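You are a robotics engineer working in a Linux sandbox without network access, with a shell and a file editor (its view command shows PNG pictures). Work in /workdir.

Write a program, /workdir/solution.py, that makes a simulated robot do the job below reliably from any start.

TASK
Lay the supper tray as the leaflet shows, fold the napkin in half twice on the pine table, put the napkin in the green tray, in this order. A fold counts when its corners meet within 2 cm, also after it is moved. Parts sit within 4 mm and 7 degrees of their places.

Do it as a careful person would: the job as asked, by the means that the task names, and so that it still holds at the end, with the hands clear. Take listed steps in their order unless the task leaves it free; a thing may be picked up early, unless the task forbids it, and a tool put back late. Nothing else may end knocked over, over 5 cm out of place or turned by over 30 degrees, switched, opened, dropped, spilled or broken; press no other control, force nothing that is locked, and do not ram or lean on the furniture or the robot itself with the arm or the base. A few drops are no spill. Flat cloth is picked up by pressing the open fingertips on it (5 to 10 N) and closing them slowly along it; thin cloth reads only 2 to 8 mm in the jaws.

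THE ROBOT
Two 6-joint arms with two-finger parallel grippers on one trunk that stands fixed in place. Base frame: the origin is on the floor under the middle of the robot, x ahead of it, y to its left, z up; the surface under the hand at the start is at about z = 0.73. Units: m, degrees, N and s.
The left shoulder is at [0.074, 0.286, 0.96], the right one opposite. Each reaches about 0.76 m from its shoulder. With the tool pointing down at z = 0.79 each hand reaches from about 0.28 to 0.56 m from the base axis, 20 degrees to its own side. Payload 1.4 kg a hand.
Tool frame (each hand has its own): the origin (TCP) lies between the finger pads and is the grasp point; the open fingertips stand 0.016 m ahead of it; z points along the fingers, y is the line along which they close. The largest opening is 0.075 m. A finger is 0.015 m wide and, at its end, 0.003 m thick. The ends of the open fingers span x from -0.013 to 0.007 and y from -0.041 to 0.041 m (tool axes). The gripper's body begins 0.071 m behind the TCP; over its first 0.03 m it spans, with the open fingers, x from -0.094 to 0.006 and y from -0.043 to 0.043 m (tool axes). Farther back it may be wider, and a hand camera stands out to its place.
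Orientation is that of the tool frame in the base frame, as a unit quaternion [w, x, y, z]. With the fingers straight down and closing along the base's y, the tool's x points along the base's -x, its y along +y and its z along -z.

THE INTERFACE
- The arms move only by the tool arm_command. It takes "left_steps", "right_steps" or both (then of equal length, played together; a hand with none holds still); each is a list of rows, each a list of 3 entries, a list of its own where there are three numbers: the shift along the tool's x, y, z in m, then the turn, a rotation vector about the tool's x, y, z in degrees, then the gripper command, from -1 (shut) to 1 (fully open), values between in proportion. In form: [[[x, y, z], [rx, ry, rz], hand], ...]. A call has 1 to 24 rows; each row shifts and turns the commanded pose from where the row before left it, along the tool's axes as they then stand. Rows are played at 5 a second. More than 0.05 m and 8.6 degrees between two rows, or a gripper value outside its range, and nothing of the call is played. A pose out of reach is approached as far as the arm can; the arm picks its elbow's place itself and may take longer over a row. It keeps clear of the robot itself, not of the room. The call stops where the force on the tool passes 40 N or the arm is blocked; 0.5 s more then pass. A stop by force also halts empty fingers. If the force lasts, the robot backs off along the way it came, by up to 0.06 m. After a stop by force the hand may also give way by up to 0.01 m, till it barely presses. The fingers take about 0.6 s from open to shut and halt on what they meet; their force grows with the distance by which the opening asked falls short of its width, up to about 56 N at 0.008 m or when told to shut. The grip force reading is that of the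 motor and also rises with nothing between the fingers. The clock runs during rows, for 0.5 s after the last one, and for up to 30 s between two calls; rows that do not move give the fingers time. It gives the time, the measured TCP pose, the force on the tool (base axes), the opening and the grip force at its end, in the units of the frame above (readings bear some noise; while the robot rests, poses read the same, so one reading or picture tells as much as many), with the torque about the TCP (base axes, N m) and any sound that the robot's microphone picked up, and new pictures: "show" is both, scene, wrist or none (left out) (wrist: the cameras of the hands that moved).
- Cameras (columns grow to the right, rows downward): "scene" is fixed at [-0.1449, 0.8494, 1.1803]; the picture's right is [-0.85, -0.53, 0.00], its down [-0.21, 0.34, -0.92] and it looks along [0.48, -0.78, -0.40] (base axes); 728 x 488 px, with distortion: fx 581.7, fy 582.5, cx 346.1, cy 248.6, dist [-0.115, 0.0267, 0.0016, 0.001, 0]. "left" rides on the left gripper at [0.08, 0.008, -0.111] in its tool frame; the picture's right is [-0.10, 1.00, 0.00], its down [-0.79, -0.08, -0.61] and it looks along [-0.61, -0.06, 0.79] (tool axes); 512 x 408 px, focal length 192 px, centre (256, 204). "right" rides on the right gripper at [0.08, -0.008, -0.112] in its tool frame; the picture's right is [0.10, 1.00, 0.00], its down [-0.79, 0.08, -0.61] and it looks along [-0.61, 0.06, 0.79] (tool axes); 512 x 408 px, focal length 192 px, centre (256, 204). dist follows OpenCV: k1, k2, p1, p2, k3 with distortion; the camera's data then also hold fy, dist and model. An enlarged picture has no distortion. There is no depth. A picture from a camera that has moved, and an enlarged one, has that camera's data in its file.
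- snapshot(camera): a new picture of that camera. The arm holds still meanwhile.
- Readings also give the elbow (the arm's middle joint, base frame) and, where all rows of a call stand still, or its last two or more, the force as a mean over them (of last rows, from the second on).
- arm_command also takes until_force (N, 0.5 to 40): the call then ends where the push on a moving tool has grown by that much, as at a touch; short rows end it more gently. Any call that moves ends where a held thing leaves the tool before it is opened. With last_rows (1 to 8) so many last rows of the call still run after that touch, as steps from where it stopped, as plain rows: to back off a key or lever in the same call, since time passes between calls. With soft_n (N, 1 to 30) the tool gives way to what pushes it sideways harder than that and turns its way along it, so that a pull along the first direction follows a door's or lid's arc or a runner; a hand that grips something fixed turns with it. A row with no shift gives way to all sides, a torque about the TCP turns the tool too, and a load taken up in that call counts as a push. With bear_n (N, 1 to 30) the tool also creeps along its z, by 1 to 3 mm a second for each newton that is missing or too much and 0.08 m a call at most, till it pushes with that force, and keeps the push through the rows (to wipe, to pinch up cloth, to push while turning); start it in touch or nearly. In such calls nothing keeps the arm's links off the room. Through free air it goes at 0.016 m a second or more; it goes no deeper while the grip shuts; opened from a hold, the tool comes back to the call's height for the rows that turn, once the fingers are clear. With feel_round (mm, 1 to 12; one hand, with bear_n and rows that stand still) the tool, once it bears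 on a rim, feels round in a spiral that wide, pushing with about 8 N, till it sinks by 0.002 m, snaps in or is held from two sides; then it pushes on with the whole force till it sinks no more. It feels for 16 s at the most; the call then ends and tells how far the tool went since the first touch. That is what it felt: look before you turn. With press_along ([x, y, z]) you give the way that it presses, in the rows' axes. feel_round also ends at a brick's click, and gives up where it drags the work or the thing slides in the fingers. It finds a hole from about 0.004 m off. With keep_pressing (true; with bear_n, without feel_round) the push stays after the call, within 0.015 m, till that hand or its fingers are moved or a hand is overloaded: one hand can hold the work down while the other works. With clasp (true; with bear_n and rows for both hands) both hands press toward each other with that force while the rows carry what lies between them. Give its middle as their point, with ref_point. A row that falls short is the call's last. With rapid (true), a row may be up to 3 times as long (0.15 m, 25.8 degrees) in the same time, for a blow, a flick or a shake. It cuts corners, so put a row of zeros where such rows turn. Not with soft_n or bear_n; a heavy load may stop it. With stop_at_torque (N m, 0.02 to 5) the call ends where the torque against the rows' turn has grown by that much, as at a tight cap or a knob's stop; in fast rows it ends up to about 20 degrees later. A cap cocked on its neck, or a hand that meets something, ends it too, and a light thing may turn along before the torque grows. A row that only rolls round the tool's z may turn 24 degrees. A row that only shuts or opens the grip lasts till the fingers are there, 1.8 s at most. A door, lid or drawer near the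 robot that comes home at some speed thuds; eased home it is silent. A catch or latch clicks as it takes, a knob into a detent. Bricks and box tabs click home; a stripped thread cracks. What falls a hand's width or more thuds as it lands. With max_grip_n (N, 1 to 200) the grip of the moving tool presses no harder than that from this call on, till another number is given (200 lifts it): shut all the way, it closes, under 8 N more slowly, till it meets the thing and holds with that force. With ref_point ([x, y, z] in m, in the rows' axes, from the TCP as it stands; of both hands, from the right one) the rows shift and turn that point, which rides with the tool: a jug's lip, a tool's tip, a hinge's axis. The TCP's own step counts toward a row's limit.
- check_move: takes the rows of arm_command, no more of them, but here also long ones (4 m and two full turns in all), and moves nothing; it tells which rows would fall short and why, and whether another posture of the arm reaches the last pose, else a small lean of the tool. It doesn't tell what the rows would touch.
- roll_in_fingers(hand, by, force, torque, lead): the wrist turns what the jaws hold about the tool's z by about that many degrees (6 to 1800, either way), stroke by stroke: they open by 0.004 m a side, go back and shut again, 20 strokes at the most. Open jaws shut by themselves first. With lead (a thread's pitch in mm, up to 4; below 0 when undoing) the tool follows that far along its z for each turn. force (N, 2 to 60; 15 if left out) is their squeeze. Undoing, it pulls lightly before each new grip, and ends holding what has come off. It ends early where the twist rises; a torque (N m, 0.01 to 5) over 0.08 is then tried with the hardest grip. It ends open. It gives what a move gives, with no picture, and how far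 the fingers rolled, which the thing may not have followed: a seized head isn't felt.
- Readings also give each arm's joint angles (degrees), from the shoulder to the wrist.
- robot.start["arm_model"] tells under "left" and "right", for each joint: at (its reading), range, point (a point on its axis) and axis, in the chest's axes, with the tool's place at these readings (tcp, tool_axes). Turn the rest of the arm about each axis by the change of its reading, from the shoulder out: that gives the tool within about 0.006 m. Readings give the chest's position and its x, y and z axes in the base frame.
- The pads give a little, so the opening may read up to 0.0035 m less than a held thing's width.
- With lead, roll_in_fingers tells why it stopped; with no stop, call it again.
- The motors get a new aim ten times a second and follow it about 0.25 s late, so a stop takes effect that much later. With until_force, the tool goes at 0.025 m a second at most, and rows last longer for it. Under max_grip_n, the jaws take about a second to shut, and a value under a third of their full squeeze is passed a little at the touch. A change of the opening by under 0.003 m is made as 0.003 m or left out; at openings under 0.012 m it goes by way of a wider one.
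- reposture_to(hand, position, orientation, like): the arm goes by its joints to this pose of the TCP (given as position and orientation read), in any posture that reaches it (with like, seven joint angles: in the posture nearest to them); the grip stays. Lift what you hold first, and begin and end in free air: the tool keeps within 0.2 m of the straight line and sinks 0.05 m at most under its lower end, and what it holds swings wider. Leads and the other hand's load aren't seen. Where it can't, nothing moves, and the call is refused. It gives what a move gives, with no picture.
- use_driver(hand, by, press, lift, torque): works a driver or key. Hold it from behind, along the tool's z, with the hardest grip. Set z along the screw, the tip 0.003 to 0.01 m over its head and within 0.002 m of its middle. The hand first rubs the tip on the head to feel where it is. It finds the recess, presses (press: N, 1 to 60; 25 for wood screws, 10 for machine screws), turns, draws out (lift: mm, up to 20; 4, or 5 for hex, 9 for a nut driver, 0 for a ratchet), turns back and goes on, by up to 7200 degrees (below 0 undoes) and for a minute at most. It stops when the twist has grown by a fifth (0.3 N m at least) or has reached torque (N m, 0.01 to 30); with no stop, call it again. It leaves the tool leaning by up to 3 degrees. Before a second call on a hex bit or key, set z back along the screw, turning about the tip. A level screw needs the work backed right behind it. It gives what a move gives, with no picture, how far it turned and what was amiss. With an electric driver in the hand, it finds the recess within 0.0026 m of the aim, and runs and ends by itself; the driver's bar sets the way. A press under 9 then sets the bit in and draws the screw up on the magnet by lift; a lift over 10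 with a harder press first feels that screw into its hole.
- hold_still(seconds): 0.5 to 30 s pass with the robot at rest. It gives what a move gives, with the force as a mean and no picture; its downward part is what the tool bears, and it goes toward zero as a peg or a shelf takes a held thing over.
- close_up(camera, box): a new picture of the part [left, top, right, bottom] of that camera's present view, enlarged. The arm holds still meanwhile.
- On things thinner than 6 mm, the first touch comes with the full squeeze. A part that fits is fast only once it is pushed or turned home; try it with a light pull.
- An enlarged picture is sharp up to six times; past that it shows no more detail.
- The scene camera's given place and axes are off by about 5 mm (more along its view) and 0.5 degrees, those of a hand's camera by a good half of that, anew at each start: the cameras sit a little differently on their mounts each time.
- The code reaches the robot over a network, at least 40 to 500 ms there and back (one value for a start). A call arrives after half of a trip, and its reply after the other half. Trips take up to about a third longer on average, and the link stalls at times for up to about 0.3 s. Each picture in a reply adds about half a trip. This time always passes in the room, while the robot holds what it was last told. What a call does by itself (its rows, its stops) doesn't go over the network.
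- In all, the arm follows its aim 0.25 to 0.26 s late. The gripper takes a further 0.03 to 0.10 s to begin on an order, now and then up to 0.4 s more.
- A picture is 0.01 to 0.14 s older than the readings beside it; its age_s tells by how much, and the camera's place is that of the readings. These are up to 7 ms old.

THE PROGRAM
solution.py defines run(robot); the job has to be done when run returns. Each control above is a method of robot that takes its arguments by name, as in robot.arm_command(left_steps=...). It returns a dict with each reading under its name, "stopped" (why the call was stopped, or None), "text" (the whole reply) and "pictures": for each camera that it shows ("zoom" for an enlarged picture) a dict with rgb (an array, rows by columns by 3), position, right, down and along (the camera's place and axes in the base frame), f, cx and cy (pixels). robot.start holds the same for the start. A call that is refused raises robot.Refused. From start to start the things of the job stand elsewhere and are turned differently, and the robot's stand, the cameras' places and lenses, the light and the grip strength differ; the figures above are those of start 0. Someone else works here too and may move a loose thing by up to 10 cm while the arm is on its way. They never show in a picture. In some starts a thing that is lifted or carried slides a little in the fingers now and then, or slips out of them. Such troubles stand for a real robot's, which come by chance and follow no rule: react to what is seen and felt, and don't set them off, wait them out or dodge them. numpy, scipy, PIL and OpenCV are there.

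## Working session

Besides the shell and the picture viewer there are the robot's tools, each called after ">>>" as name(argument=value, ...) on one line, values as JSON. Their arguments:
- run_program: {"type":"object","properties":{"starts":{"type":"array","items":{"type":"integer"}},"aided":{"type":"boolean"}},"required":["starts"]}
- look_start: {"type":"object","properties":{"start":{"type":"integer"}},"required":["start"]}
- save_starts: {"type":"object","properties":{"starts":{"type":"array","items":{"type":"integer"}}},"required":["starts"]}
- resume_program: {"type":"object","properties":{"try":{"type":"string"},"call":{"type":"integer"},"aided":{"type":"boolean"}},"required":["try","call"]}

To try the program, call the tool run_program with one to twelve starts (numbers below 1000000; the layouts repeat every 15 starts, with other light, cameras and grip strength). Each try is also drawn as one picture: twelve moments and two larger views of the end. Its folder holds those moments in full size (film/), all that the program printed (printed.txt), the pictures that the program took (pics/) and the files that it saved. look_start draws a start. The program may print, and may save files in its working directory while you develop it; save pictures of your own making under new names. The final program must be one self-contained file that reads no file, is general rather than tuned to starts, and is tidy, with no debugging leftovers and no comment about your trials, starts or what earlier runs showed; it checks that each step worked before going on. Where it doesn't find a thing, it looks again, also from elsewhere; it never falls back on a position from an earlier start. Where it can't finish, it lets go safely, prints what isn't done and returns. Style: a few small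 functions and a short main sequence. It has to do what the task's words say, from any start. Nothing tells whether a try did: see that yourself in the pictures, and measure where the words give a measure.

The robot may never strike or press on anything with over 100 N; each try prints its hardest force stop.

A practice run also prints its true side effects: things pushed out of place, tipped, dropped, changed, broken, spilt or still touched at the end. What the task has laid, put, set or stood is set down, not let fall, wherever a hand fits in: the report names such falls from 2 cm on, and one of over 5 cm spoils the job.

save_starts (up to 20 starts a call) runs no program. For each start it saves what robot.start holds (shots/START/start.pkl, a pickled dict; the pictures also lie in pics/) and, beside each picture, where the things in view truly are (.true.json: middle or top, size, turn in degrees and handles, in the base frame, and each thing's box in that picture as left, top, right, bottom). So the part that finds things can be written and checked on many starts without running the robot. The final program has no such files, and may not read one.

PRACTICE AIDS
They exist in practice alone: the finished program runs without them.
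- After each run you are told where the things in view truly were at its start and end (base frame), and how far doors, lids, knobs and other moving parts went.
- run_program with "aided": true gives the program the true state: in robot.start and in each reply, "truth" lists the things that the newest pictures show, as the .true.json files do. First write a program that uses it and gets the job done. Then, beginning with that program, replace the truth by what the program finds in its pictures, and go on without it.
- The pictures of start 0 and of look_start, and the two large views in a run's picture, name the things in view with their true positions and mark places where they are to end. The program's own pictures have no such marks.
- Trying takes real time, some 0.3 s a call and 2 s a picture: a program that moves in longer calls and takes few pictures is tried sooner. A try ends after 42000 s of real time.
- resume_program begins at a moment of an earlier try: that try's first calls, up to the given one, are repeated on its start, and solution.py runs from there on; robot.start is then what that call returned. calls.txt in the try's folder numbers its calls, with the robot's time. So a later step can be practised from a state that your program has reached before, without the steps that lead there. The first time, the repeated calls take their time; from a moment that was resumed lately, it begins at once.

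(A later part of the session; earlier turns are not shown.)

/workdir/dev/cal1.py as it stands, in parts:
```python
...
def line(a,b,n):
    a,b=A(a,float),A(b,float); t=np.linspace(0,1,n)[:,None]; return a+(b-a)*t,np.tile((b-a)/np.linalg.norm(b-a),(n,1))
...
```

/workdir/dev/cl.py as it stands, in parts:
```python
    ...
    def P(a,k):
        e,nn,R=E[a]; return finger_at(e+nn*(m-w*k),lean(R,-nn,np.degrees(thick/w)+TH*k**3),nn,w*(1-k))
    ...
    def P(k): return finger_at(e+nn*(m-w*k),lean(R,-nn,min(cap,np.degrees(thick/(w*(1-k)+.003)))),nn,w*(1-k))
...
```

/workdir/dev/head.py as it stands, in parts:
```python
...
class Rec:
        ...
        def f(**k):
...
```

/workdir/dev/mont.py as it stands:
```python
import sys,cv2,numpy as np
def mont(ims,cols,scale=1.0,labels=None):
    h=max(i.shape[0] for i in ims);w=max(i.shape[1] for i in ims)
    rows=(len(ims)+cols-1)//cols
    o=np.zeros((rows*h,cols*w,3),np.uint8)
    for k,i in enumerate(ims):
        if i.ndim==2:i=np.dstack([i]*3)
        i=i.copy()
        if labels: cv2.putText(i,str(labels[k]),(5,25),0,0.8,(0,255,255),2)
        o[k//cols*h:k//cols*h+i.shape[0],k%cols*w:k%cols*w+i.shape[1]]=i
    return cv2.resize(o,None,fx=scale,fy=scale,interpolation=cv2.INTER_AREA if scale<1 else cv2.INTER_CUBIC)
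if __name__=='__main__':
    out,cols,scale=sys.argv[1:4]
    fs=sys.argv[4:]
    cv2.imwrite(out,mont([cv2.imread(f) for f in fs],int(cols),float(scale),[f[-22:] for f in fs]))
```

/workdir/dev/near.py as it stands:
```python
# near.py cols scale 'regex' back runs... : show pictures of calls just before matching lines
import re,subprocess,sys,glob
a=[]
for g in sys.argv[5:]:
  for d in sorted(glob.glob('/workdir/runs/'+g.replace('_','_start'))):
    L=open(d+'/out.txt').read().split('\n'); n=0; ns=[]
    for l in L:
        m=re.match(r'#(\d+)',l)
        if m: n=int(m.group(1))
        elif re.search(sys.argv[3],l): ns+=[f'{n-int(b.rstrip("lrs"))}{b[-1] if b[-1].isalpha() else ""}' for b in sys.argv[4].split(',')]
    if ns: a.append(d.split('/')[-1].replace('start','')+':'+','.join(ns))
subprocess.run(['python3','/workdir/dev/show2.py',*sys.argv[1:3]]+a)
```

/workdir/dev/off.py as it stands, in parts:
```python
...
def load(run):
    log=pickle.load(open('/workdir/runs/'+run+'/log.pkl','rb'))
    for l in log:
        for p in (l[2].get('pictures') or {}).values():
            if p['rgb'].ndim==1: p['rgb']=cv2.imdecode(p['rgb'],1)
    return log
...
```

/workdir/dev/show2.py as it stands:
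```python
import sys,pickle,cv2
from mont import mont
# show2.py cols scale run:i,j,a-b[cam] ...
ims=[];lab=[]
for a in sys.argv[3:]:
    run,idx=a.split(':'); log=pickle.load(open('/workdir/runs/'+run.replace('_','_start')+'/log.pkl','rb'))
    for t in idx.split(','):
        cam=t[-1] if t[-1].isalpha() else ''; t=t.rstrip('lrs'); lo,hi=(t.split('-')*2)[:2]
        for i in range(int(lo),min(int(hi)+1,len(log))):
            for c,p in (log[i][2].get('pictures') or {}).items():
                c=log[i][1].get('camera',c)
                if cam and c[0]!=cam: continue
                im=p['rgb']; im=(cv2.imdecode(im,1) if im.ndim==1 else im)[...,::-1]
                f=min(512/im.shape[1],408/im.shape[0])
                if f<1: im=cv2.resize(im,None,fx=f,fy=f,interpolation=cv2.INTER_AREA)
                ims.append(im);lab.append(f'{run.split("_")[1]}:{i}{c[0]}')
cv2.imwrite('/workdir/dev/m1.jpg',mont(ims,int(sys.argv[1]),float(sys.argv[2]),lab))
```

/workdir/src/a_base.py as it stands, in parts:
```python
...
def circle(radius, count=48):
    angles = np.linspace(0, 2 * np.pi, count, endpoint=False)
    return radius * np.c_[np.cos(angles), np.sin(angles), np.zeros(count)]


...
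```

>>> run_program(starts=[30,37,38,45,52,53,60,50], aided=true)

```text
start 30: the program ran to its end; ended at 164 s after 99 calls; force stops 0; side effects: none; picture: runs/019_start30/film.png
truly, at the start (base frame, m): rice bowl middle [0.555, -0.229, 0.757], turned 175.0 degrees; relish dish middle [0.62, -0.396, 0.743], turned 120.0 degrees; tea cup middle [0.498, -0.352, 0.759], turned 41.0 degrees; long chopstick middle [0.271, 0.068, 0.747], turned 75.0 degrees; long chopstick middle [0.308, 0.058, 0.747], turned 75.0 degrees; napkin middle [0.53, 0.02, 0.73], its own corners [[0.693, -0.151, 0.731], [0.698, 0.172, 0.731], [0.376, 0.184, 0.731], [0.37, -0.138, 0.731]], 100% lying open; pine table top [0.598, -0.01, 0.73], turned 90.0 degrees; basket top [0.486, 0.309, 0.735], turned -77.0 degrees; chopstick stand middle [0.29, 0.063, 0.736], turned -105.0 degrees; supper tray middle [0.333, -0.285, 0.742], turned -90.0 degrees; green tray middle [0.486, 0.309, 0.745], turned -77.0 degrees
truly, at the end (base frame, m): rice bowl middle [0.354, -0.206, 0.762], turned -139.0 degrees; relish dish middle [0.62, -0.396, 0.743], turned 120.0 degrees; tea cup middle [0.498, -0.352, 0.759], turned 41.0 degrees; long chopstick middle [0.271, 0.068, 0.747], turned 75.0 degrees; long chopstick middle [0.308, 0.058, 0.747], turned 75.0 degrees; napkin middle [0.481, 0.328, 0.74], its own corners [[0.57, 0.259, 0.737], [0.564, 0.259, 0.738], [0.566, 0.267, 0.738], [0.565, 0.265, 0.736]], 26% lying open; pine table top [0.598, -0.01, 0.73], turned 90.0 degrees; basket top [0.486, 0.309, 0.735], turned -77.0 degrees; green tray middle [0.486, 0.309, 0.745], turned -77.0 degrees; supper tray middle [0.332, -0.286, 0.742], turned -90.0 degrees; chopstick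 stand middle [0.29, 0.063, 0.736], turned -105.0 degrees

start 37: the program ran to its end; ended at 156 s after 101 calls; force stops 0; side effects: none; picture: runs/019_start37/film.png
truly, at the start (base frame, m): rice bowl middle [0.62, -0.2, 0.757], turned -170.0 degrees; relish dish middle [0.544, -0.357, 0.743], turned 109.0 degrees; tea cup middle [0.695, -0.385, 0.759], turned 22.0 degrees; long chopstick middle [0.29, 0.008, 0.747], turned 87.0 degrees; long chopstick middle [0.328, 0.005, 0.747], turned 87.0 degrees; napkin middle [0.507, 0.036, 0.731], its own corners [[0.673, -0.132, 0.731], [0.672, 0.191, 0.731], [0.351, 0.195, 0.735], [0.35, -0.124, 0.731]], 100% lying open; pine table top [0.648, -0.01, 0.73], turned 90.0 degrees; basket top [0.482, 0.301, 0.735], turned -89.0 degrees; chopstick stand middle [0.309, 0.006, 0.736], turned -93.0 degrees; supper tray middle [0.383, -0.285, 0.742], turned -90.0 degrees; green tray middle [0.482, 0.301, 0.745], turned -89.0 degrees
truly, at the end (base frame, m): rice bowl middle [0.405, -0.207, 0.762], turned -150.0 degrees; relish dish middle [0.544, -0.357, 0.743], turned 109.0 degrees; tea cup middle [0.695, -0.385, 0.759], turned 22.0 degrees; long chopstick middle [0.29, 0.008, 0.747], turned 87.0 degrees; long chopstick middle [0.328, 0.005, 0.747], turned 87.0 degrees; napkin middle [0.485, 0.314, 0.739], its own corners [[0.569, 0.237, 0.736], [0.583, 0.248, 0.746], [0.555, 0.239, 0.74], [0.56, 0.264, 0.736]], 29% lying open; pine table top [0.648, -0.01, 0.73], turned 90.0 degrees; basket top [0.482, 0.301, 0.735], turned -89.0 degrees; green tray middle [0.482, 0.301, 0.745], turned -89.0 degrees; supper tray middle [0.383, -0.286, 0.742], turned -90.0 degrees; chopstick stand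 middle [0.309, 0.006, 0.736], turned -93.0 degrees

start 38: the program ran to its end; ended at 147 s after 98 calls; force stops 0; side effects: none; picture: runs/019_start38/film.png
truly, at the start (base frame, m): rice bowl middle [0.533, -0.195, 0.757], turned -135.0 degrees; relish dish middle [0.445, -0.322, 0.743], turned 145.0 degrees; tea cup middle [0.55, -0.338, 0.759], turned -26.0 degrees; long chopstick middle [0.235, 0.055, 0.747], turned 88.0 degrees; long chopstick middle [0.273, 0.053, 0.747], turned 88.0 degrees; napkin middle [0.487, 0.024, 0.731], its own corners [[0.653, -0.145, 0.731], [0.654, 0.178, 0.731], [0.331, 0.186, 0.731], [0.33, -0.137, 0.731]], 100% lying open; pine table top [0.548, -0.01, 0.73], turned 90.0 degrees; basket top [0.354, 0.319, 0.735], turned -100.0 degrees; chopstick stand middle [0.254, 0.054, 0.736], turned -92.0 degrees; supper tray middle [0.283, -0.285, 0.742], turned -90.0 degrees; green tray middle [0.354, 0.319, 0.745], turned -100.0 degrees
truly, at the end (base frame, m): rice bowl middle [0.305, -0.206, 0.762], turned -132.0 degrees; relish dish middle [0.445, -0.322, 0.743], turned 145.0 degrees; tea cup middle [0.55, -0.338, 0.759], turned -26.0 degrees; long chopstick middle [0.235, 0.055, 0.747], turned 88.0 degrees; long chopstick middle [0.266, 0.054, 0.747], turned 93.0 degrees; napkin middle [0.369, 0.34, 0.74], its own corners [[0.432, 0.246, 0.736], [0.444, 0.259, 0.737], [0.413, 0.241, 0.743], [0.436, 0.269, 0.736]], 28% lying open; pine table top [0.548, -0.01, 0.73], turned 90.0 degrees; basket top [0.354, 0.319, 0.735], turned -100.0 degrees; green tray middle [0.354, 0.319, 0.745], turned -100.0 degrees; supper tray middle [0.283, -0.285, 0.742], turned -90.0 degrees; chopstick stand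 middle [0.254, 0.054, 0.736], turned -92.0 degrees

start 45: the program ran to its end; ended at 262 s after 190 calls; force stops 0; side effects: none; picture: runs/019_start45/film.png
truly, at the start (base frame, m): rice bowl middle [0.555, -0.229, 0.757], turned 175.0 degrees; relish dish middle [0.62, -0.396, 0.743], turned 120.0 degrees; tea cup middle [0.498, -0.352, 0.759], turned 41.0 degrees; long chopstick middle [0.271, 0.068, 0.747], turned 75.0 degrees; long chopstick middle [0.308, 0.058, 0.747], turned 75.0 degrees; napkin middle [0.53, 0.02, 0.73], its own corners [[0.693, -0.151, 0.731], [0.698, 0.172, 0.731], [0.376, 0.184, 0.731], [0.37, -0.138, 0.731]], 100% lying open; pine table top [0.598, -0.01, 0.73], turned 90.0 degrees; basket top [0.486, 0.309, 0.735], turned -77.0 degrees; chopstick stand middle [0.29, 0.063, 0.736], turned -105.0 degrees; supper tray middle [0.333, -0.285, 0.742], turned -90.0 degrees; green tray middle [0.486, 0.309, 0.745], turned -77.0 degrees
truly, at the end (base frame, m): rice bowl middle [0.35, -0.207, 0.766], turned -142.0 degrees; relish dish middle [0.62, -0.396, 0.743], turned 120.0 degrees; tea cup middle [0.498, -0.352, 0.759], turned 41.0 degrees; long chopstick middle [0.271, 0.068, 0.747], turned 75.0 degrees; long chopstick middle [0.308, 0.058, 0.747], turned 75.0 degrees; napkin middle [0.484, 0.333, 0.741], its own corners [[0.58, 0.249, 0.736], [0.574, 0.282, 0.74], [0.544, 0.299, 0.739], [0.573, 0.262, 0.736]], 28% lying open; pine table top [0.598, -0.01, 0.73], turned 90.0 degrees; basket top [0.486, 0.309, 0.735], turned -77.0 degrees; green tray middle [0.486, 0.309, 0.745], turned -77.0 degrees; supper tray middle [0.332, -0.286, 0.742], turned -90.0 degrees; chopstick stand middle [0.29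, 0.063, 0.736], turned -105.0 degrees

start 52: the program ran to its end; ended at 145 s after 92 calls; force stops 0; side effects: su napkin is still touched; picture: runs/019_start52/film.png
truly, at the start (base frame, m): rice bowl middle [0.62, -0.2, 0.757], turned -170.0 degrees; relish dish middle [0.544, -0.357, 0.743], turned 109.0 degrees; tea cup middle [0.695, -0.385, 0.759], turned 22.0 degrees; long chopstick middle [0.29, 0.008, 0.747], turned 87.0 degrees; long chopstick middle [0.328, 0.005, 0.747], turned 87.0 degrees; napkin middle [0.507, 0.036, 0.731], its own corners [[0.673, -0.132, 0.731], [0.672, 0.191, 0.731], [0.351, 0.195, 0.735], [0.35, -0.124, 0.731]], 100% lying open; pine table top [0.648, -0.01, 0.73], turned 90.0 degrees; basket top [0.482, 0.301, 0.735], turned -89.0 degrees; chopstick stand middle [0.309, 0.006, 0.736], turned -93.0 degrees; supper tray middle [0.383, -0.285, 0.742], turned -90.0 degrees; green tray middle [0.482, 0.301, 0.745], turned -89.0 degrees
truly, at the end (base frame, m): rice bowl middle [0.404, -0.207, 0.762], turned -151.0 degrees; relish dish middle [0.544, -0.357, 0.743], turned 109.0 degrees; tea cup middle [0.695, -0.385, 0.759], turned 22.0 degrees; long chopstick middle [0.29, 0.008, 0.747], turned 87.0 degrees; long chopstick middle [0.328, 0.005, 0.747], turned 87.0 degrees; napkin middle [0.56, -0.019, 0.735], its own corners [[0.651, -0.081, 0.731], [0.632, -0.103, 0.731], [0.622, -0.09, 0.736], [0.63, -0.061, 0.73]], 26% lying open; pine table top [0.648, -0.01, 0.73], turned 90.0 degrees; basket top [0.482, 0.301, 0.735], turned -89.0 degrees; supper tray middle [0.383, -0.285, 0.742], turned -90.0 degrees; chopstick stand middle [0.309, 0.006, 0.736], turned -93.0 degrees; green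 tray middle [0.482, 0.301, 0.745], turned -89.0 degrees; supper tray leaflet middle [0.9, -0.092, 0.863], turned -88.0 degrees

start 53: the program ran to its end; ended at 158 s after 112 calls; force stops 0; side effects: none; picture: runs/019_start53/film.png
truly, at the start (base frame, m): rice bowl middle [0.533, -0.195, 0.757], turned -135.0 degrees; relish dish middle [0.445, -0.322, 0.743], turned 145.0 degrees; tea cup middle [0.55, -0.338, 0.759], turned -26.0 degrees; long chopstick middle [0.235, 0.055, 0.747], turned 88.0 degrees; long chopstick middle [0.273, 0.053, 0.747], turned 88.0 degrees; napkin middle [0.487, 0.024, 0.731], its own corners [[0.653, -0.145, 0.731], [0.654, 0.178, 0.731], [0.331, 0.186, 0.731], [0.33, -0.137, 0.731]], 100% lying open; pine table top [0.548, -0.01, 0.73], turned 90.0 degrees; basket top [0.354, 0.319, 0.735], turned -100.0 degrees; chopstick stand middle [0.254, 0.054, 0.736], turned -92.0 degrees; supper tray middle [0.283, -0.285, 0.742], turned -90.0 degrees; green tray middle [0.354, 0.319, 0.745], turned -100.0 degrees
truly, at the end (base frame, m): rice bowl middle [0.304, -0.206, 0.762], turned -133.0 degrees; relish dish middle [0.445, -0.322, 0.743], turned 145.0 degrees; tea cup middle [0.55, -0.338, 0.759], turned -26.0 degrees; long chopstick middle [0.235, 0.055, 0.747], turned 88.0 degrees; long chopstick middle [0.27, 0.054, 0.747], turned 90.0 degrees; napkin middle [0.376, 0.342, 0.742], its own corners [[0.416, 0.257, 0.736], [0.429, 0.301, 0.738], [0.442, 0.241, 0.736], [0.42, 0.276, 0.736]], 28% lying open; pine table top [0.548, -0.01, 0.73], turned 90.0 degrees; basket top [0.354, 0.319, 0.735], turned -100.0 degrees; green tray middle [0.354, 0.319, 0.745], turned -100.0 degrees; supper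 tray middle [0.283, -0.285, 0.742], turned -90.0 degrees; chopstick stand middle [0.254, 0.054, 0.736], turned -92.0 degrees

start 60: the program ran to its end; ended at 208 s after 132 calls; force stops 0; side effects: none; picture: runs/019_start60/film.png
truly, at the start (base frame, m): rice bowl middle [0.555, -0.229, 0.757], turned 175.0 degrees; relish dish middle [0.62, -0.396, 0.743], turned 120.0 degrees; tea cup middle [0.498, -0.352, 0.759], turned 41.0 degrees; long chopstick middle [0.271, 0.068, 0.747], turned 75.0 degrees; long chopstick middle [0.308, 0.058, 0.747], turned 75.0 degrees; napkin middle [0.53, 0.02, 0.73], its own corners [[0.693, -0.151, 0.731], [0.698, 0.172, 0.731], [0.376, 0.184, 0.731], [0.37, -0.138, 0.731]], 100% lying open; pine table top [0.598, -0.01, 0.73], turned 90.0 degrees; basket top [0.486, 0.309, 0.735], turned -77.0 degrees; supper tray middle [0.333, -0.285, 0.742], turned -90.0 degrees; chopstick stand middle [0.29, 0.063, 0.736], turned -105.0 degrees; green tray middle [0.486, 0.309, 0.745], turned -77.0 degrees
truly, at the end (base frame, m): rice bowl middle [0.353, -0.207, 0.762], turned -140.0 degrees; relish dish middle [0.62, -0.396, 0.743], turned 120.0 degrees; tea cup middle [0.498, -0.352, 0.759], turned 41.0 degrees; long chopstick middle [0.271, 0.068, 0.747], turned 75.0 degrees; long chopstick middle [0.308, 0.058, 0.747], turned 75.0 degrees; napkin middle [0.49, 0.328, 0.74], its own corners [[0.578, 0.302, 0.736], [0.593, 0.247, 0.738], [0.583, 0.263, 0.748], [0.568, 0.315, 0.736]], 30% lying open; pine table top [0.598, -0.01, 0.73], turned 90.0 degrees; basket top [0.486, 0.309, 0.735], turned -77.0 degrees; green tray middle [0.486, 0.309, 0.745], turned -77.0 degrees; supper tray middle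 [0.332, -0.286, 0.742], turned -90.0 degrees; chopstick stand middle [0.29, 0.063, 0.736], turned -105.0 degrees

start 50: the program ran to its end; ended at 106 s after 61 calls; force stops 0; side effects: su napkin is still touched; picture: runs/019_start50/film.png
truly, at the start (base frame, m): rice bowl middle [0.551, -0.182, 0.757], turned -3.0 degrees; relish dish middle [0.693, -0.255, 0.743], turned -23.0 degrees; tea cup middle [0.689, -0.398, 0.759], turned 164.0 degrees; long chopstick middle [0.317, 0.026, 0.747], turned 75.0 degrees; long chopstick middle [0.354, 0.016, 0.747], turned 75.0 degrees; napkin middle [0.565, 0.021, 0.73], its own corners [[0.734, -0.143, 0.731], [0.727, 0.179, 0.731], [0.404, 0.177, 0.731], [0.412, -0.144, 0.731]], 100% lying open; pine table top [0.648, -0.01, 0.73], turned 90.0 degrees; basket top [0.406, 0.296, 0.735], turned -75.0 degrees; chopstick stand middle [0.335, 0.021, 0.736], turned -105.0 degrees; green tray middle [0.406, 0.296, 0.745], turned -75.0 degrees; supper tray middle [0.383, -0.285, 0.742], turned -90.0 degrees
truly, at the end (base frame, m): rice bowl middle [0.407, -0.207, 0.762], turned -1.0 degrees; relish dish middle [0.693, -0.255, 0.743], turned -23.0 degrees; tea cup middle [0.689, -0.398, 0.759], turned 164.0 degrees; long chopstick middle [0.317, 0.026, 0.747], turned 75.0 degrees; long chopstick middle [0.354, 0.016, 0.747], turned 75.0 degrees; napkin middle [0.578, 0.018, 0.731], its own corners [[0.722, -0.156, 0.731], [0.744, 0.167, 0.731], [0.425, 0.176, 0.731], [0.441, -0.147, 0.731]], 98% lying open; pine table top [0.648, -0.01, 0.73], turned 90.0 degrees; basket top [0.406, 0.296, 0.735], turned -75.0 degrees; green tray middle [0.406, 0.296, 0.745], turned -75.0 degrees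; supper tray middle [0.383, -0.285, 0.742], turned -90.0 degrees; chopstick stand middle [0.335, 0.021, 0.736], turned -105.0 degrees; mailer leaflet middle [0.627, 0.205, 0.498], turned -90.0 degrees; lunch box leaflet middle [0.627, -0.225, 0.498], turned -90.0 degrees; supper tray leaflet middle [0.897, -0.178, 0.863], turned -81.0 degrees
```

```bash
cd /workdir; cat > dev/cs.py <<'E'
# cs.py RUN tagregex : corners relative to c0 (mm)
import sys,glob,re,numpy as np
for d in sorted(glob.glob(f'/workdir/runs/{sys.argv[1]}_*')):
    print('==',d.split('start')[1],end=' ')
    for l in open(d+'/out.txt'):
        m=re.match(r'  napkin (\w+) (\[\[.*\]\]) (\S+)',l)
        if m and re.fullmatch(sys.argv[2],m[1]):
            C=(np.array(eval(m[2]))*1e3).round().astype(int); f=lambda v:'%d,%d'%tuple(v[:2])+(',z%d'%v[2] if abs(v[2])>4 else '')
            if abs(C[1,1]-C[0,1])<100: o=f'1:{f(C[1]-C[0])} 2:{f(C[2]-C[0])} 3:{f(C[3]-C[0])} MAX{max(np.linalg.norm(a-b) for a in C for b in C):.0f}'
            else: o=f'L{f(C[2]-C[1])} R{f(C[3]-C[0])}'
            print(f'{m[1]}[{o}'+(f' @{C[0,0]},{C[0,1]}' if len(sys.argv)>3 else '')+']',end=' ')
        elif re.match(r'LAY|HELD|asym|lean|tilt|NOTE|\S*Failed:|\w*Error',l) and len(sys.argv)<4: print(l.strip().replace(', ',' '),end='|')
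    print()
E
python3 dev/cs.py 019 'gather|eased|pinched|FOLD1|scooped|half|FOLD2|held|TRAY'; cd dev; python3 near.py 8 0.47 'napkin (half|down|FOLD2|TRAY)' 0 '019_*'
```

```text
== 30 LAY 0.056 10 0.02 0.045 5 0.0022 0.07 20 45|gather[L-285,12 R-284,13] eased[L-284,10 R-287,11] HELD [1.8 1.8]|pinched[L-286,11 R-283,13] asym [9 0]|FOLD1[L0,5 R-3,7] tilt 10|HELD 2.8|scooped[L-3,1,z-6 R-4,7] half[L-4,0,z-7 R-4,6] lean 34|FOLD2[1:-7,-17 2:-8,-14 3:-4,7 MAX24] HELD 7.7|held[1:-6,-13 2:-5,-8 3:-3,7 MAX20] TRAY[1:-6,0 2:-4,8 3:-5,6 MAX9] 
== 37 LAY 0.06 14 0.024 0.045 10 0.0022 0.07 20 45|gather[L-306,8,z9 R-297,11] eased[L-306,8,z9 R-297,11] HELD [1.9 1.9]|pinched[L-287,9,z12 R-284,14] asym [29 3]|FOLD1[L-36,21 R-3,25] tilt 10|HELD 2.2|scooped[L-50,13,z-20 R-2,23] half[L-22,-17 R-7,23] lean 34|FOLD2[1:19,12 2:-18,-19 3:-7,23 MAX48] HELD 8.9|held[1:19,12 2:-14,-11,z5 3:-7,22 MAX40] TRAY[1:14,11,z10 2:-14,2 3:-9,27 MAX30] 
== 38 LAY 0.056 10 0.02 0.045 16 0.0022 0.06 0 35|gather[L-292,11 R-295,11] eased[L-292,12 R-293,12] HELD [1.8 1.7]|pinched[L-233,27 R-289,27] asym [-13 -8]|FOLD1[L-14,25 R1,25] tilt 10|HELD 5.7|scooped[L-31,10,z-18 R0,25] half[L-25,22,z-19 R1,25] lean 10|FOLD2[1:12,13 2:-20,-21,z18 3:1,25 MAX54] HELD 4.7|held[1:11,13 2:-20,-17,z13 3:0,25 MAX48] TRAY[1:12,13 2:-19,-5,z7 3:4,23 MAX37] 
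== 45 LAY 0.06 14 0.024 0.048 10 0.0035 0.06 35 35|gather[L-294,12 R-299,13] eased[L-296,14 R-297,15] HELD [1.9 1.9]|pinched[L-251,17 R-285,25] asym [23 0]|FOLD1[L-14,17 R-3,19] tilt 10|HELD 2.1|scooped[L-12,-3,z-16 R-4,17] half[L-21,6,z-41 R-5,17] lean 39|FOLD2[1:-7,14 2:-29,71 3:-5,17 MAX77] HELD 4.8|held[1:-7,21 2:-28,69 3:-5,18 MAX75] TRAY[1:-6,33 2:-36,50 3:-7,13 MAX62] 
== 50 LAY 0.06 10 0.02 0.045 10 0.003 0.065 30 45|gather[L-312,12 R-287,11] eased[L-316,11 R-286,11] HELD [0.0 1.9]|<run_path>.Failed: empty|
== 52 LAY 0.056 8 0.018 0.048 5 0.0035 0.07 35 55|gather[L-294,4,z9 R-291,8] eased[L-294,5,z10 R-288,11] HELD [1.8 1.8]|pinched[L-284,7,z11 R-282,14] asym [10 2]|FOLD1[L-1,9 R-12,28] tilt 15|HELD 2.1|scooped[L6,-9,z-11 R-15,23] half[L-12,-2,z-45 R-20,19] lean 34|FOLD2[1:-19,-20 2:-33,-7,z5 3:-21,19 MAX39] HELD 0.0|held[1:-19,-22 2:-29,-9,z5 3:-21,20 MAX42] <run_path>.Failed: empty|
== 53 LAY 0.06 10 0.026 0.042 10 0.0035 0.07 10 55|gather[L-284,8 R-299,7] eased[L-284,8 R-299,9] HELD [2.6 1.4]|pinched[L-263,23 R-285,25] asym [20 -6]|FOLD1[L-12,24 R1,26] tilt 10|HELD 1.7|scooped[L17,23,z-25 R-1,22] HELD not both|HELD 6.8|scooped[L8,37,z21 R-4,18] half[L12,72,z30 R-5,17] lean 10|FOLD2[1:-11,51 2:10,-15 3:-4,18 MAX69] HELD 3.6|held[1:-10,51 2:10,-13 3:-4,19 MAX67] TRAY[1:13,44 2:26,-16 3:4,19 MAX61] 
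== 60 LAY 0.062 18 0.024 0.045 16 0.0035 0.065 10 45|gather[L-282,19 R-265,19] eased[L-282,19 R-265,20] HELD [2.2 2.2]|pinched[L-245,23 R-244,28] asym [18 -15]|FOLD1[L-2,7 R-3,10] tilt 10|HELD 2.2|scooped[L-2,7 R-6,5] half[L-14,-13,z-38 R-6,7] lean 34|FOLD2[1:-4,-49,z8 2:-24,-44,z17 3:-7,9 MAX59] HELD 6.6|held[1:0,-53,z5 2:-15,-43,z15 3:-7,9 MAX63] TRAY[1:15,-55 2:5,-39,z12 3:-10,13 MAX72] 
```

View /workdir/dev/m1.jpg

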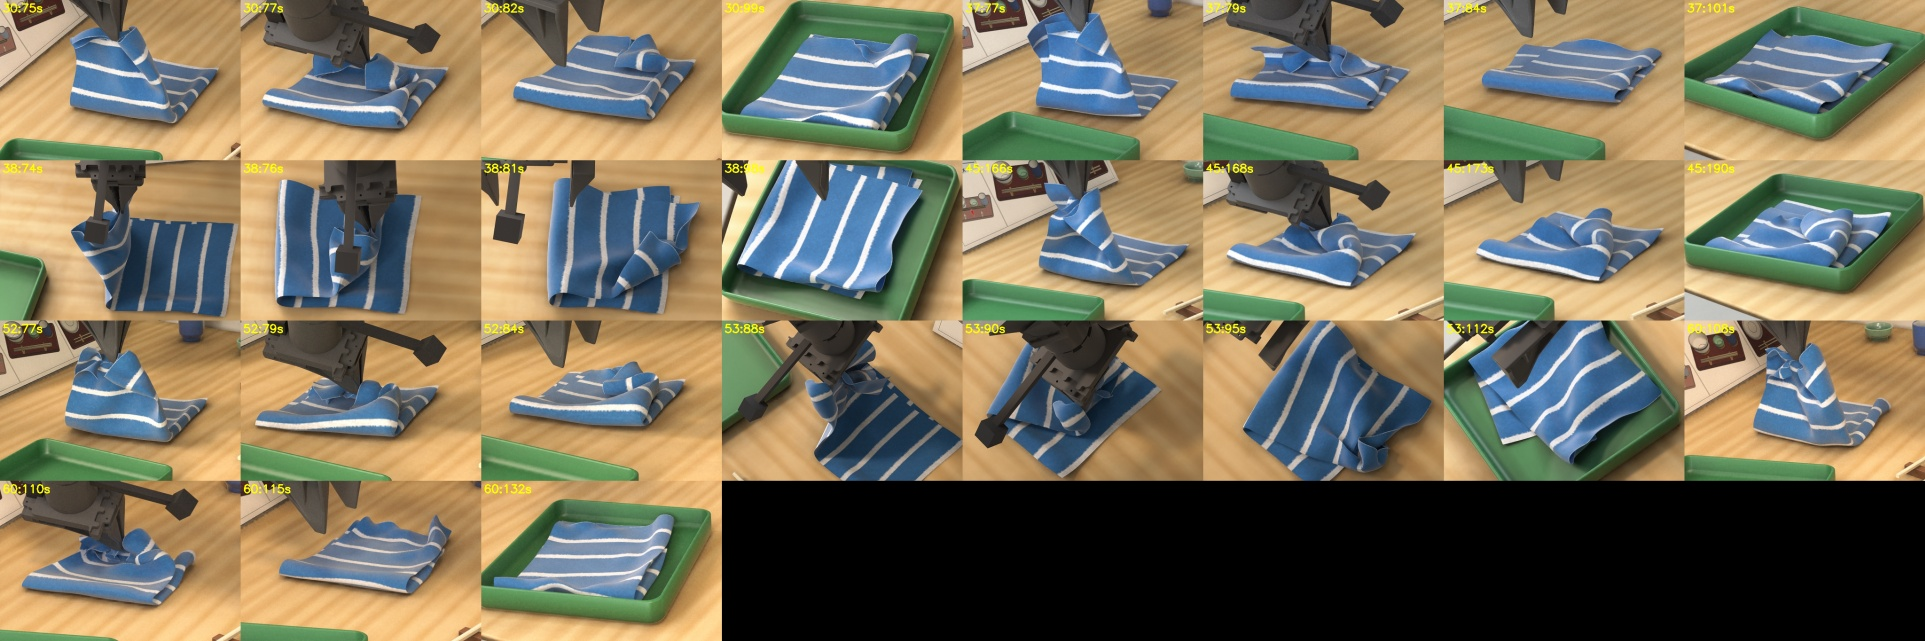

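```bash
cd /workdir; for s in 30 37 38 53 60; do echo $s; grep -E "napkin (gather|pinched|hang1|FOLD1)|^eased" runs/019_start$s/out.txt | sed 's/, 0.73[12]\]/]/g; s/ d \[.*//; s/  napkin //; s/0\././g'; done; grep -B9 "napkin pinched" runs/019_start38/out.txt | grep '^#' | sed 's/{.*}//' ; cd dev; python3 near.py 4 0.9 'napkin pinched' 0 019_30 019_37 019_38 019_53 019_60 019_50
```

```text
30
gather [[.675, -.152], [.682, .172], [.397, .184], [.391, -.139]] .746 .92
eased 6 [np.float64(6.0), np.float64(5.4)]
pinched [[.673, -.152], [.681, .172], [.395, .183], [.39, -.139]] .747 .93
hang1 [[.692, -.169, .753], [.709, .154, .758], [.697, .16, .751], [.679, -.157, .75]] .907 .17
FOLD1 [[.598, -.162], [.586, .162], [.586, .167], [.595, -.155]] .745 .54
37
gather [[.672, -.137], [.681, .185], [.375, .193, .74], [.375, -.126]] .748 .97
eased 5 [np.float64(2.8), np.float64(3.6)]
pinched [[.666, -.138], [.675, .185], [.388, .194, .743], [.382, -.124]] .749 .92
hang1 [[.723, -.17, .757], [.729, .152, .741], [.703, .173, .769], [.712, -.146, .752]] .91 .15
FOLD1 [[.633, -.17], [.653, .153], [.617, .174], [.63, -.145]] .745 .56
38
gather [[.645, -.147], [.648, .176], [.356, .187], [.35, -.136]] .745 .94
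eased 5 [np.float64(-.0), np.float64(5.7)]
pinched [[.633, -.144], [.608, .178], [.375, .205], [.344, -.117]] .753 .86
hang1 [[.64, -.159, .76], [.66, .16, .755], [.651, .19, .775], [.637, -.13, .752]] .909 .16
FOLD1 [[.534, -.158], [.529, .164], [.515, .189], [.535, -.133]] .749 .54
53
gather [[.644, -.142], [.638, .181], [.354, .189], [.345, -.135]] .745 .94
eased 6 [np.float64(1.9), np.float64(9.3)]
pinched [[.63, -.142], [.636, .182], [.373, .205], [.345, -.117]] .746 .89
hang1 [[.638, -.15, .746], [.663, .169, .761], [.642, .191, .774], [.641, -.128, .743]] .907 .17
FOLD1 [[.535, -.16], [.532, .164], [.52, .188], [.536, -.134]] .749 .53
60
gather [[.659, -.158], [.683, .165], [.401, .184], [.394, -.139]] .747 .89
eased 9 [np.float64(1.6), np.float64(5.6)]
pinched [[.647, -.158], [.673, .165], [.428, .188], [.403, -.13]] .749 .8
hang1 [[.702, -.163, .76], [.705, .159, .773], [.694, .168, .772], [.693, -.153, .759]] .909 .11
FOLD1 [[.573, -.165], [.57, .159, .733], [.568, .166], [.57, -.155]] .755 .5
#50 t=67.7   l1 [0.494 0.157 0.748] F[-0.1, -0.8, 7.0] o=18.1 g=1 r1 [ 0.494 -0.13   0.746] F[1.0, 2.2, 7.6] o=18.1 g=1
#51 t=69.5   l1 [0.494 0.156 0.749] F[1.4, -0.2, 5.0] o=18.1 g=1 r1 [ 0.495 -0.13   0.746] F[-1.2, 0.3, 4.1] o=18.2 g=0
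#52 t=71.1   r1 [ 0.495 -0.128  0.746] F[1.1, -0.4, 3.1] o=18.2 g=1
#53 t=72.5   r1 [ 0.493 -0.129  0.747] F[-2.2, -1.5, 0.5] o=19.8 g=3
#54 t=73.8   r1 [ 0.492 -0.129  0.749] F[1.7, -0.2, -0.8] o=20.9 g=0
#55 t=80.6   l4 [0.495 0.156 0.749] F[0.4, -0.8, 5.3] o=1.8 g=52 r4 [ 0.491 -0.131  0.747] F[0.4, -0.5, 1.9] o=1.7 g=51
```

View /workdir/dev/m1.jpg

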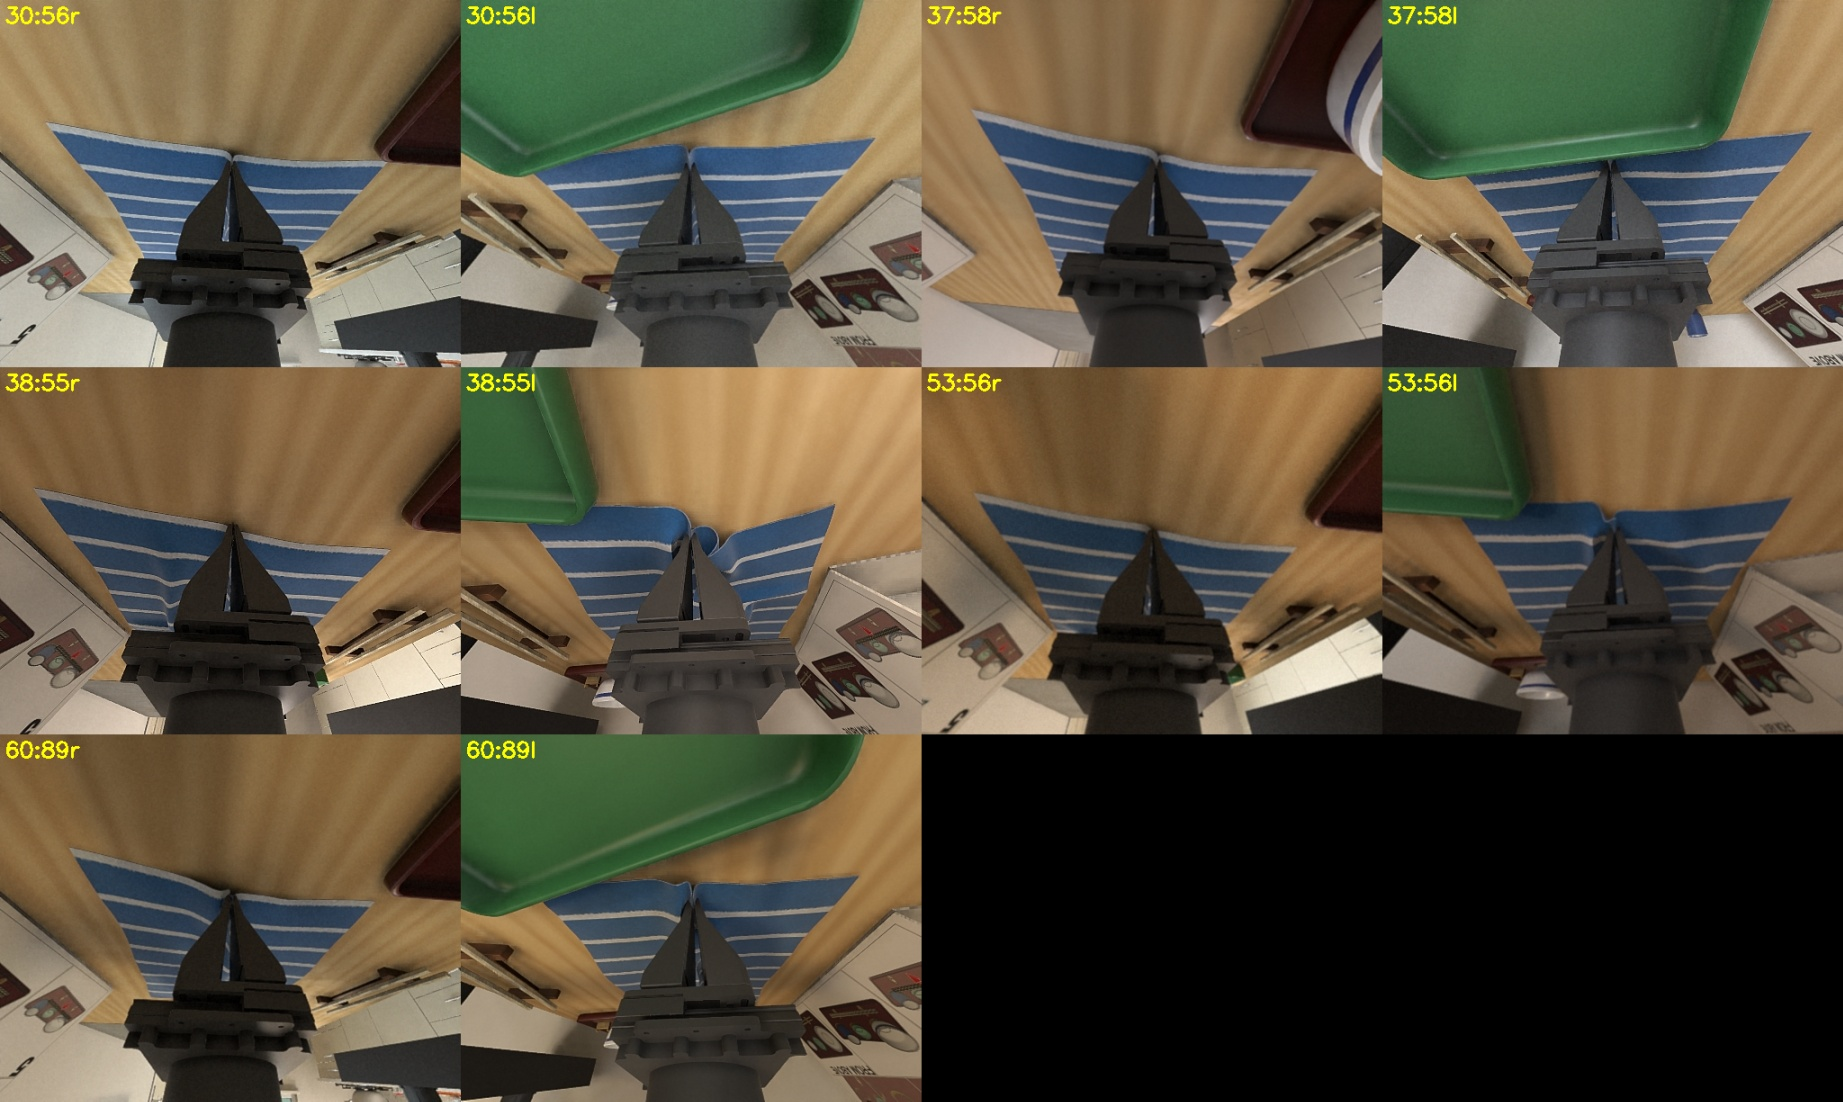

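```bash
cd /workdir; cat > dev/t22.py <<'E'
import json,cv2,numpy as np,sys
sys.path.insert(0,'dev')
from mont import mont
ims=[]
for s in range(15):
    T={}
    for c in('scene','left','right'):
        for t in json.load(open(f'shots/{s}/pics/000_{c}.true.json'))['things']: T[t['name']+(str(round(t['centre'][0]*100)) if 'long' in t['name'] else '')]=t
    im=np.full((340,480,3),255,np.uint8); P=lambda p:(int(230-p[1]*450),int(400-p[0]*450))
    def rect(t,a,b,col):
        y=np.radians(t['yaw']); R=np.array([[np.cos(y),-np.sin(y)],[np.sin(y),np.cos(y)]]); cv2.polylines(im,[np.array([P(R@[i*a/2,j*b/2]+t['centre'][:2]) for i,j in((1,1),(1,-1),(-1,-1),(-1,1))])],True,col,2)
    for x in np.arange(.2,.9,.1): cv2.line(im,P((x,.5)),P((x,-.6)),(225,)*3,1)
    for y in np.arange(-.5,.5,.1): cv2.line(im,P((.1,y)),P((.9,y)),(225,)*3 if abs(y)>.01 else (150,)*3,1)
    for sy in(.286,-.286): cv2.circle(im,P((.074,sy)),int(.48*450),(255,200,120),1)
    for n,t in T.items():
        if n=='napkin': cv2.polylines(im,[np.array([P(c) for c in t['own_corners']])],True,(0,0,255),2); print(s,[round(c[2]-.73,3) for c in t['own_corners']],t['top_z'],end='; ')
        elif n=='supper tray': rect(t,.275,.17,(200,0,0)); cv2.circle(im,P(np.add(t['centre'][:2],(.022,.0775))),22,(200,0,0),1)
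        elif n=='green tray': rect(t,.21,.21,(0,160,0))
        elif n=='chopstick stand': rect(t,.142,.07,(120,60,0))
        elif 'long' in n: rect(t,.21,.002,(0,0,0))
        elif n=='supper tray leaflet': rect(dict(t,centre=np.add(t['centre'],(-.07,0,0))),.4,.004,(120,120,120))
        elif n in('rice bowl','tea cup','relish dish'): cv2.circle(im,P(t['centre']),22 if 'bowl' in n else 12,(150,150,150),1)
    ims.append(im[...,::-1].copy())
cv2.imwrite('dev/m1.jpg',mont(ims,4,1.0,[str(i) for i in range(15)]))
E
python3 dev/t22.py
```

```text
0 [0.001, 0.001, 0.001, 0.001] 0.733; 1 [0.001, 0.001, 0.029, 0.001] 0.769; 2 [0.001, 0.002, 0.02, 0.025] 0.764; 3 [0.001, 0.001, 0.021, 0.001] 0.753; 4 [0.001, 0.001, 0.005, 0.001] 0.738; 5 [0.001, 0.001, 0.001, 0.001] 0.733; 6 [0.001, 0.001, 0.001, 0.001] 0.766; 7 [0.001, 0.001, 0.005, 0.001] 0.742; 8 [0.001, 0.001, 0.001, 0.001] 0.735; 9 [0.001, 0.001, 0.038, 0.004] 0.768; 10 [0.001, 0.001, 0.021, 0.011] 0.768; 11 [0.001, 0.001, 0.001, 0.001] 0.733; 12 [0.001, 0.001, 0.031, 0.001] 0.767; 13 [0.001, 0.001, 0.001, 0.011] 0.745; 14 [0.001, 0.001, 0.023, 0.001] 0.753; 
```

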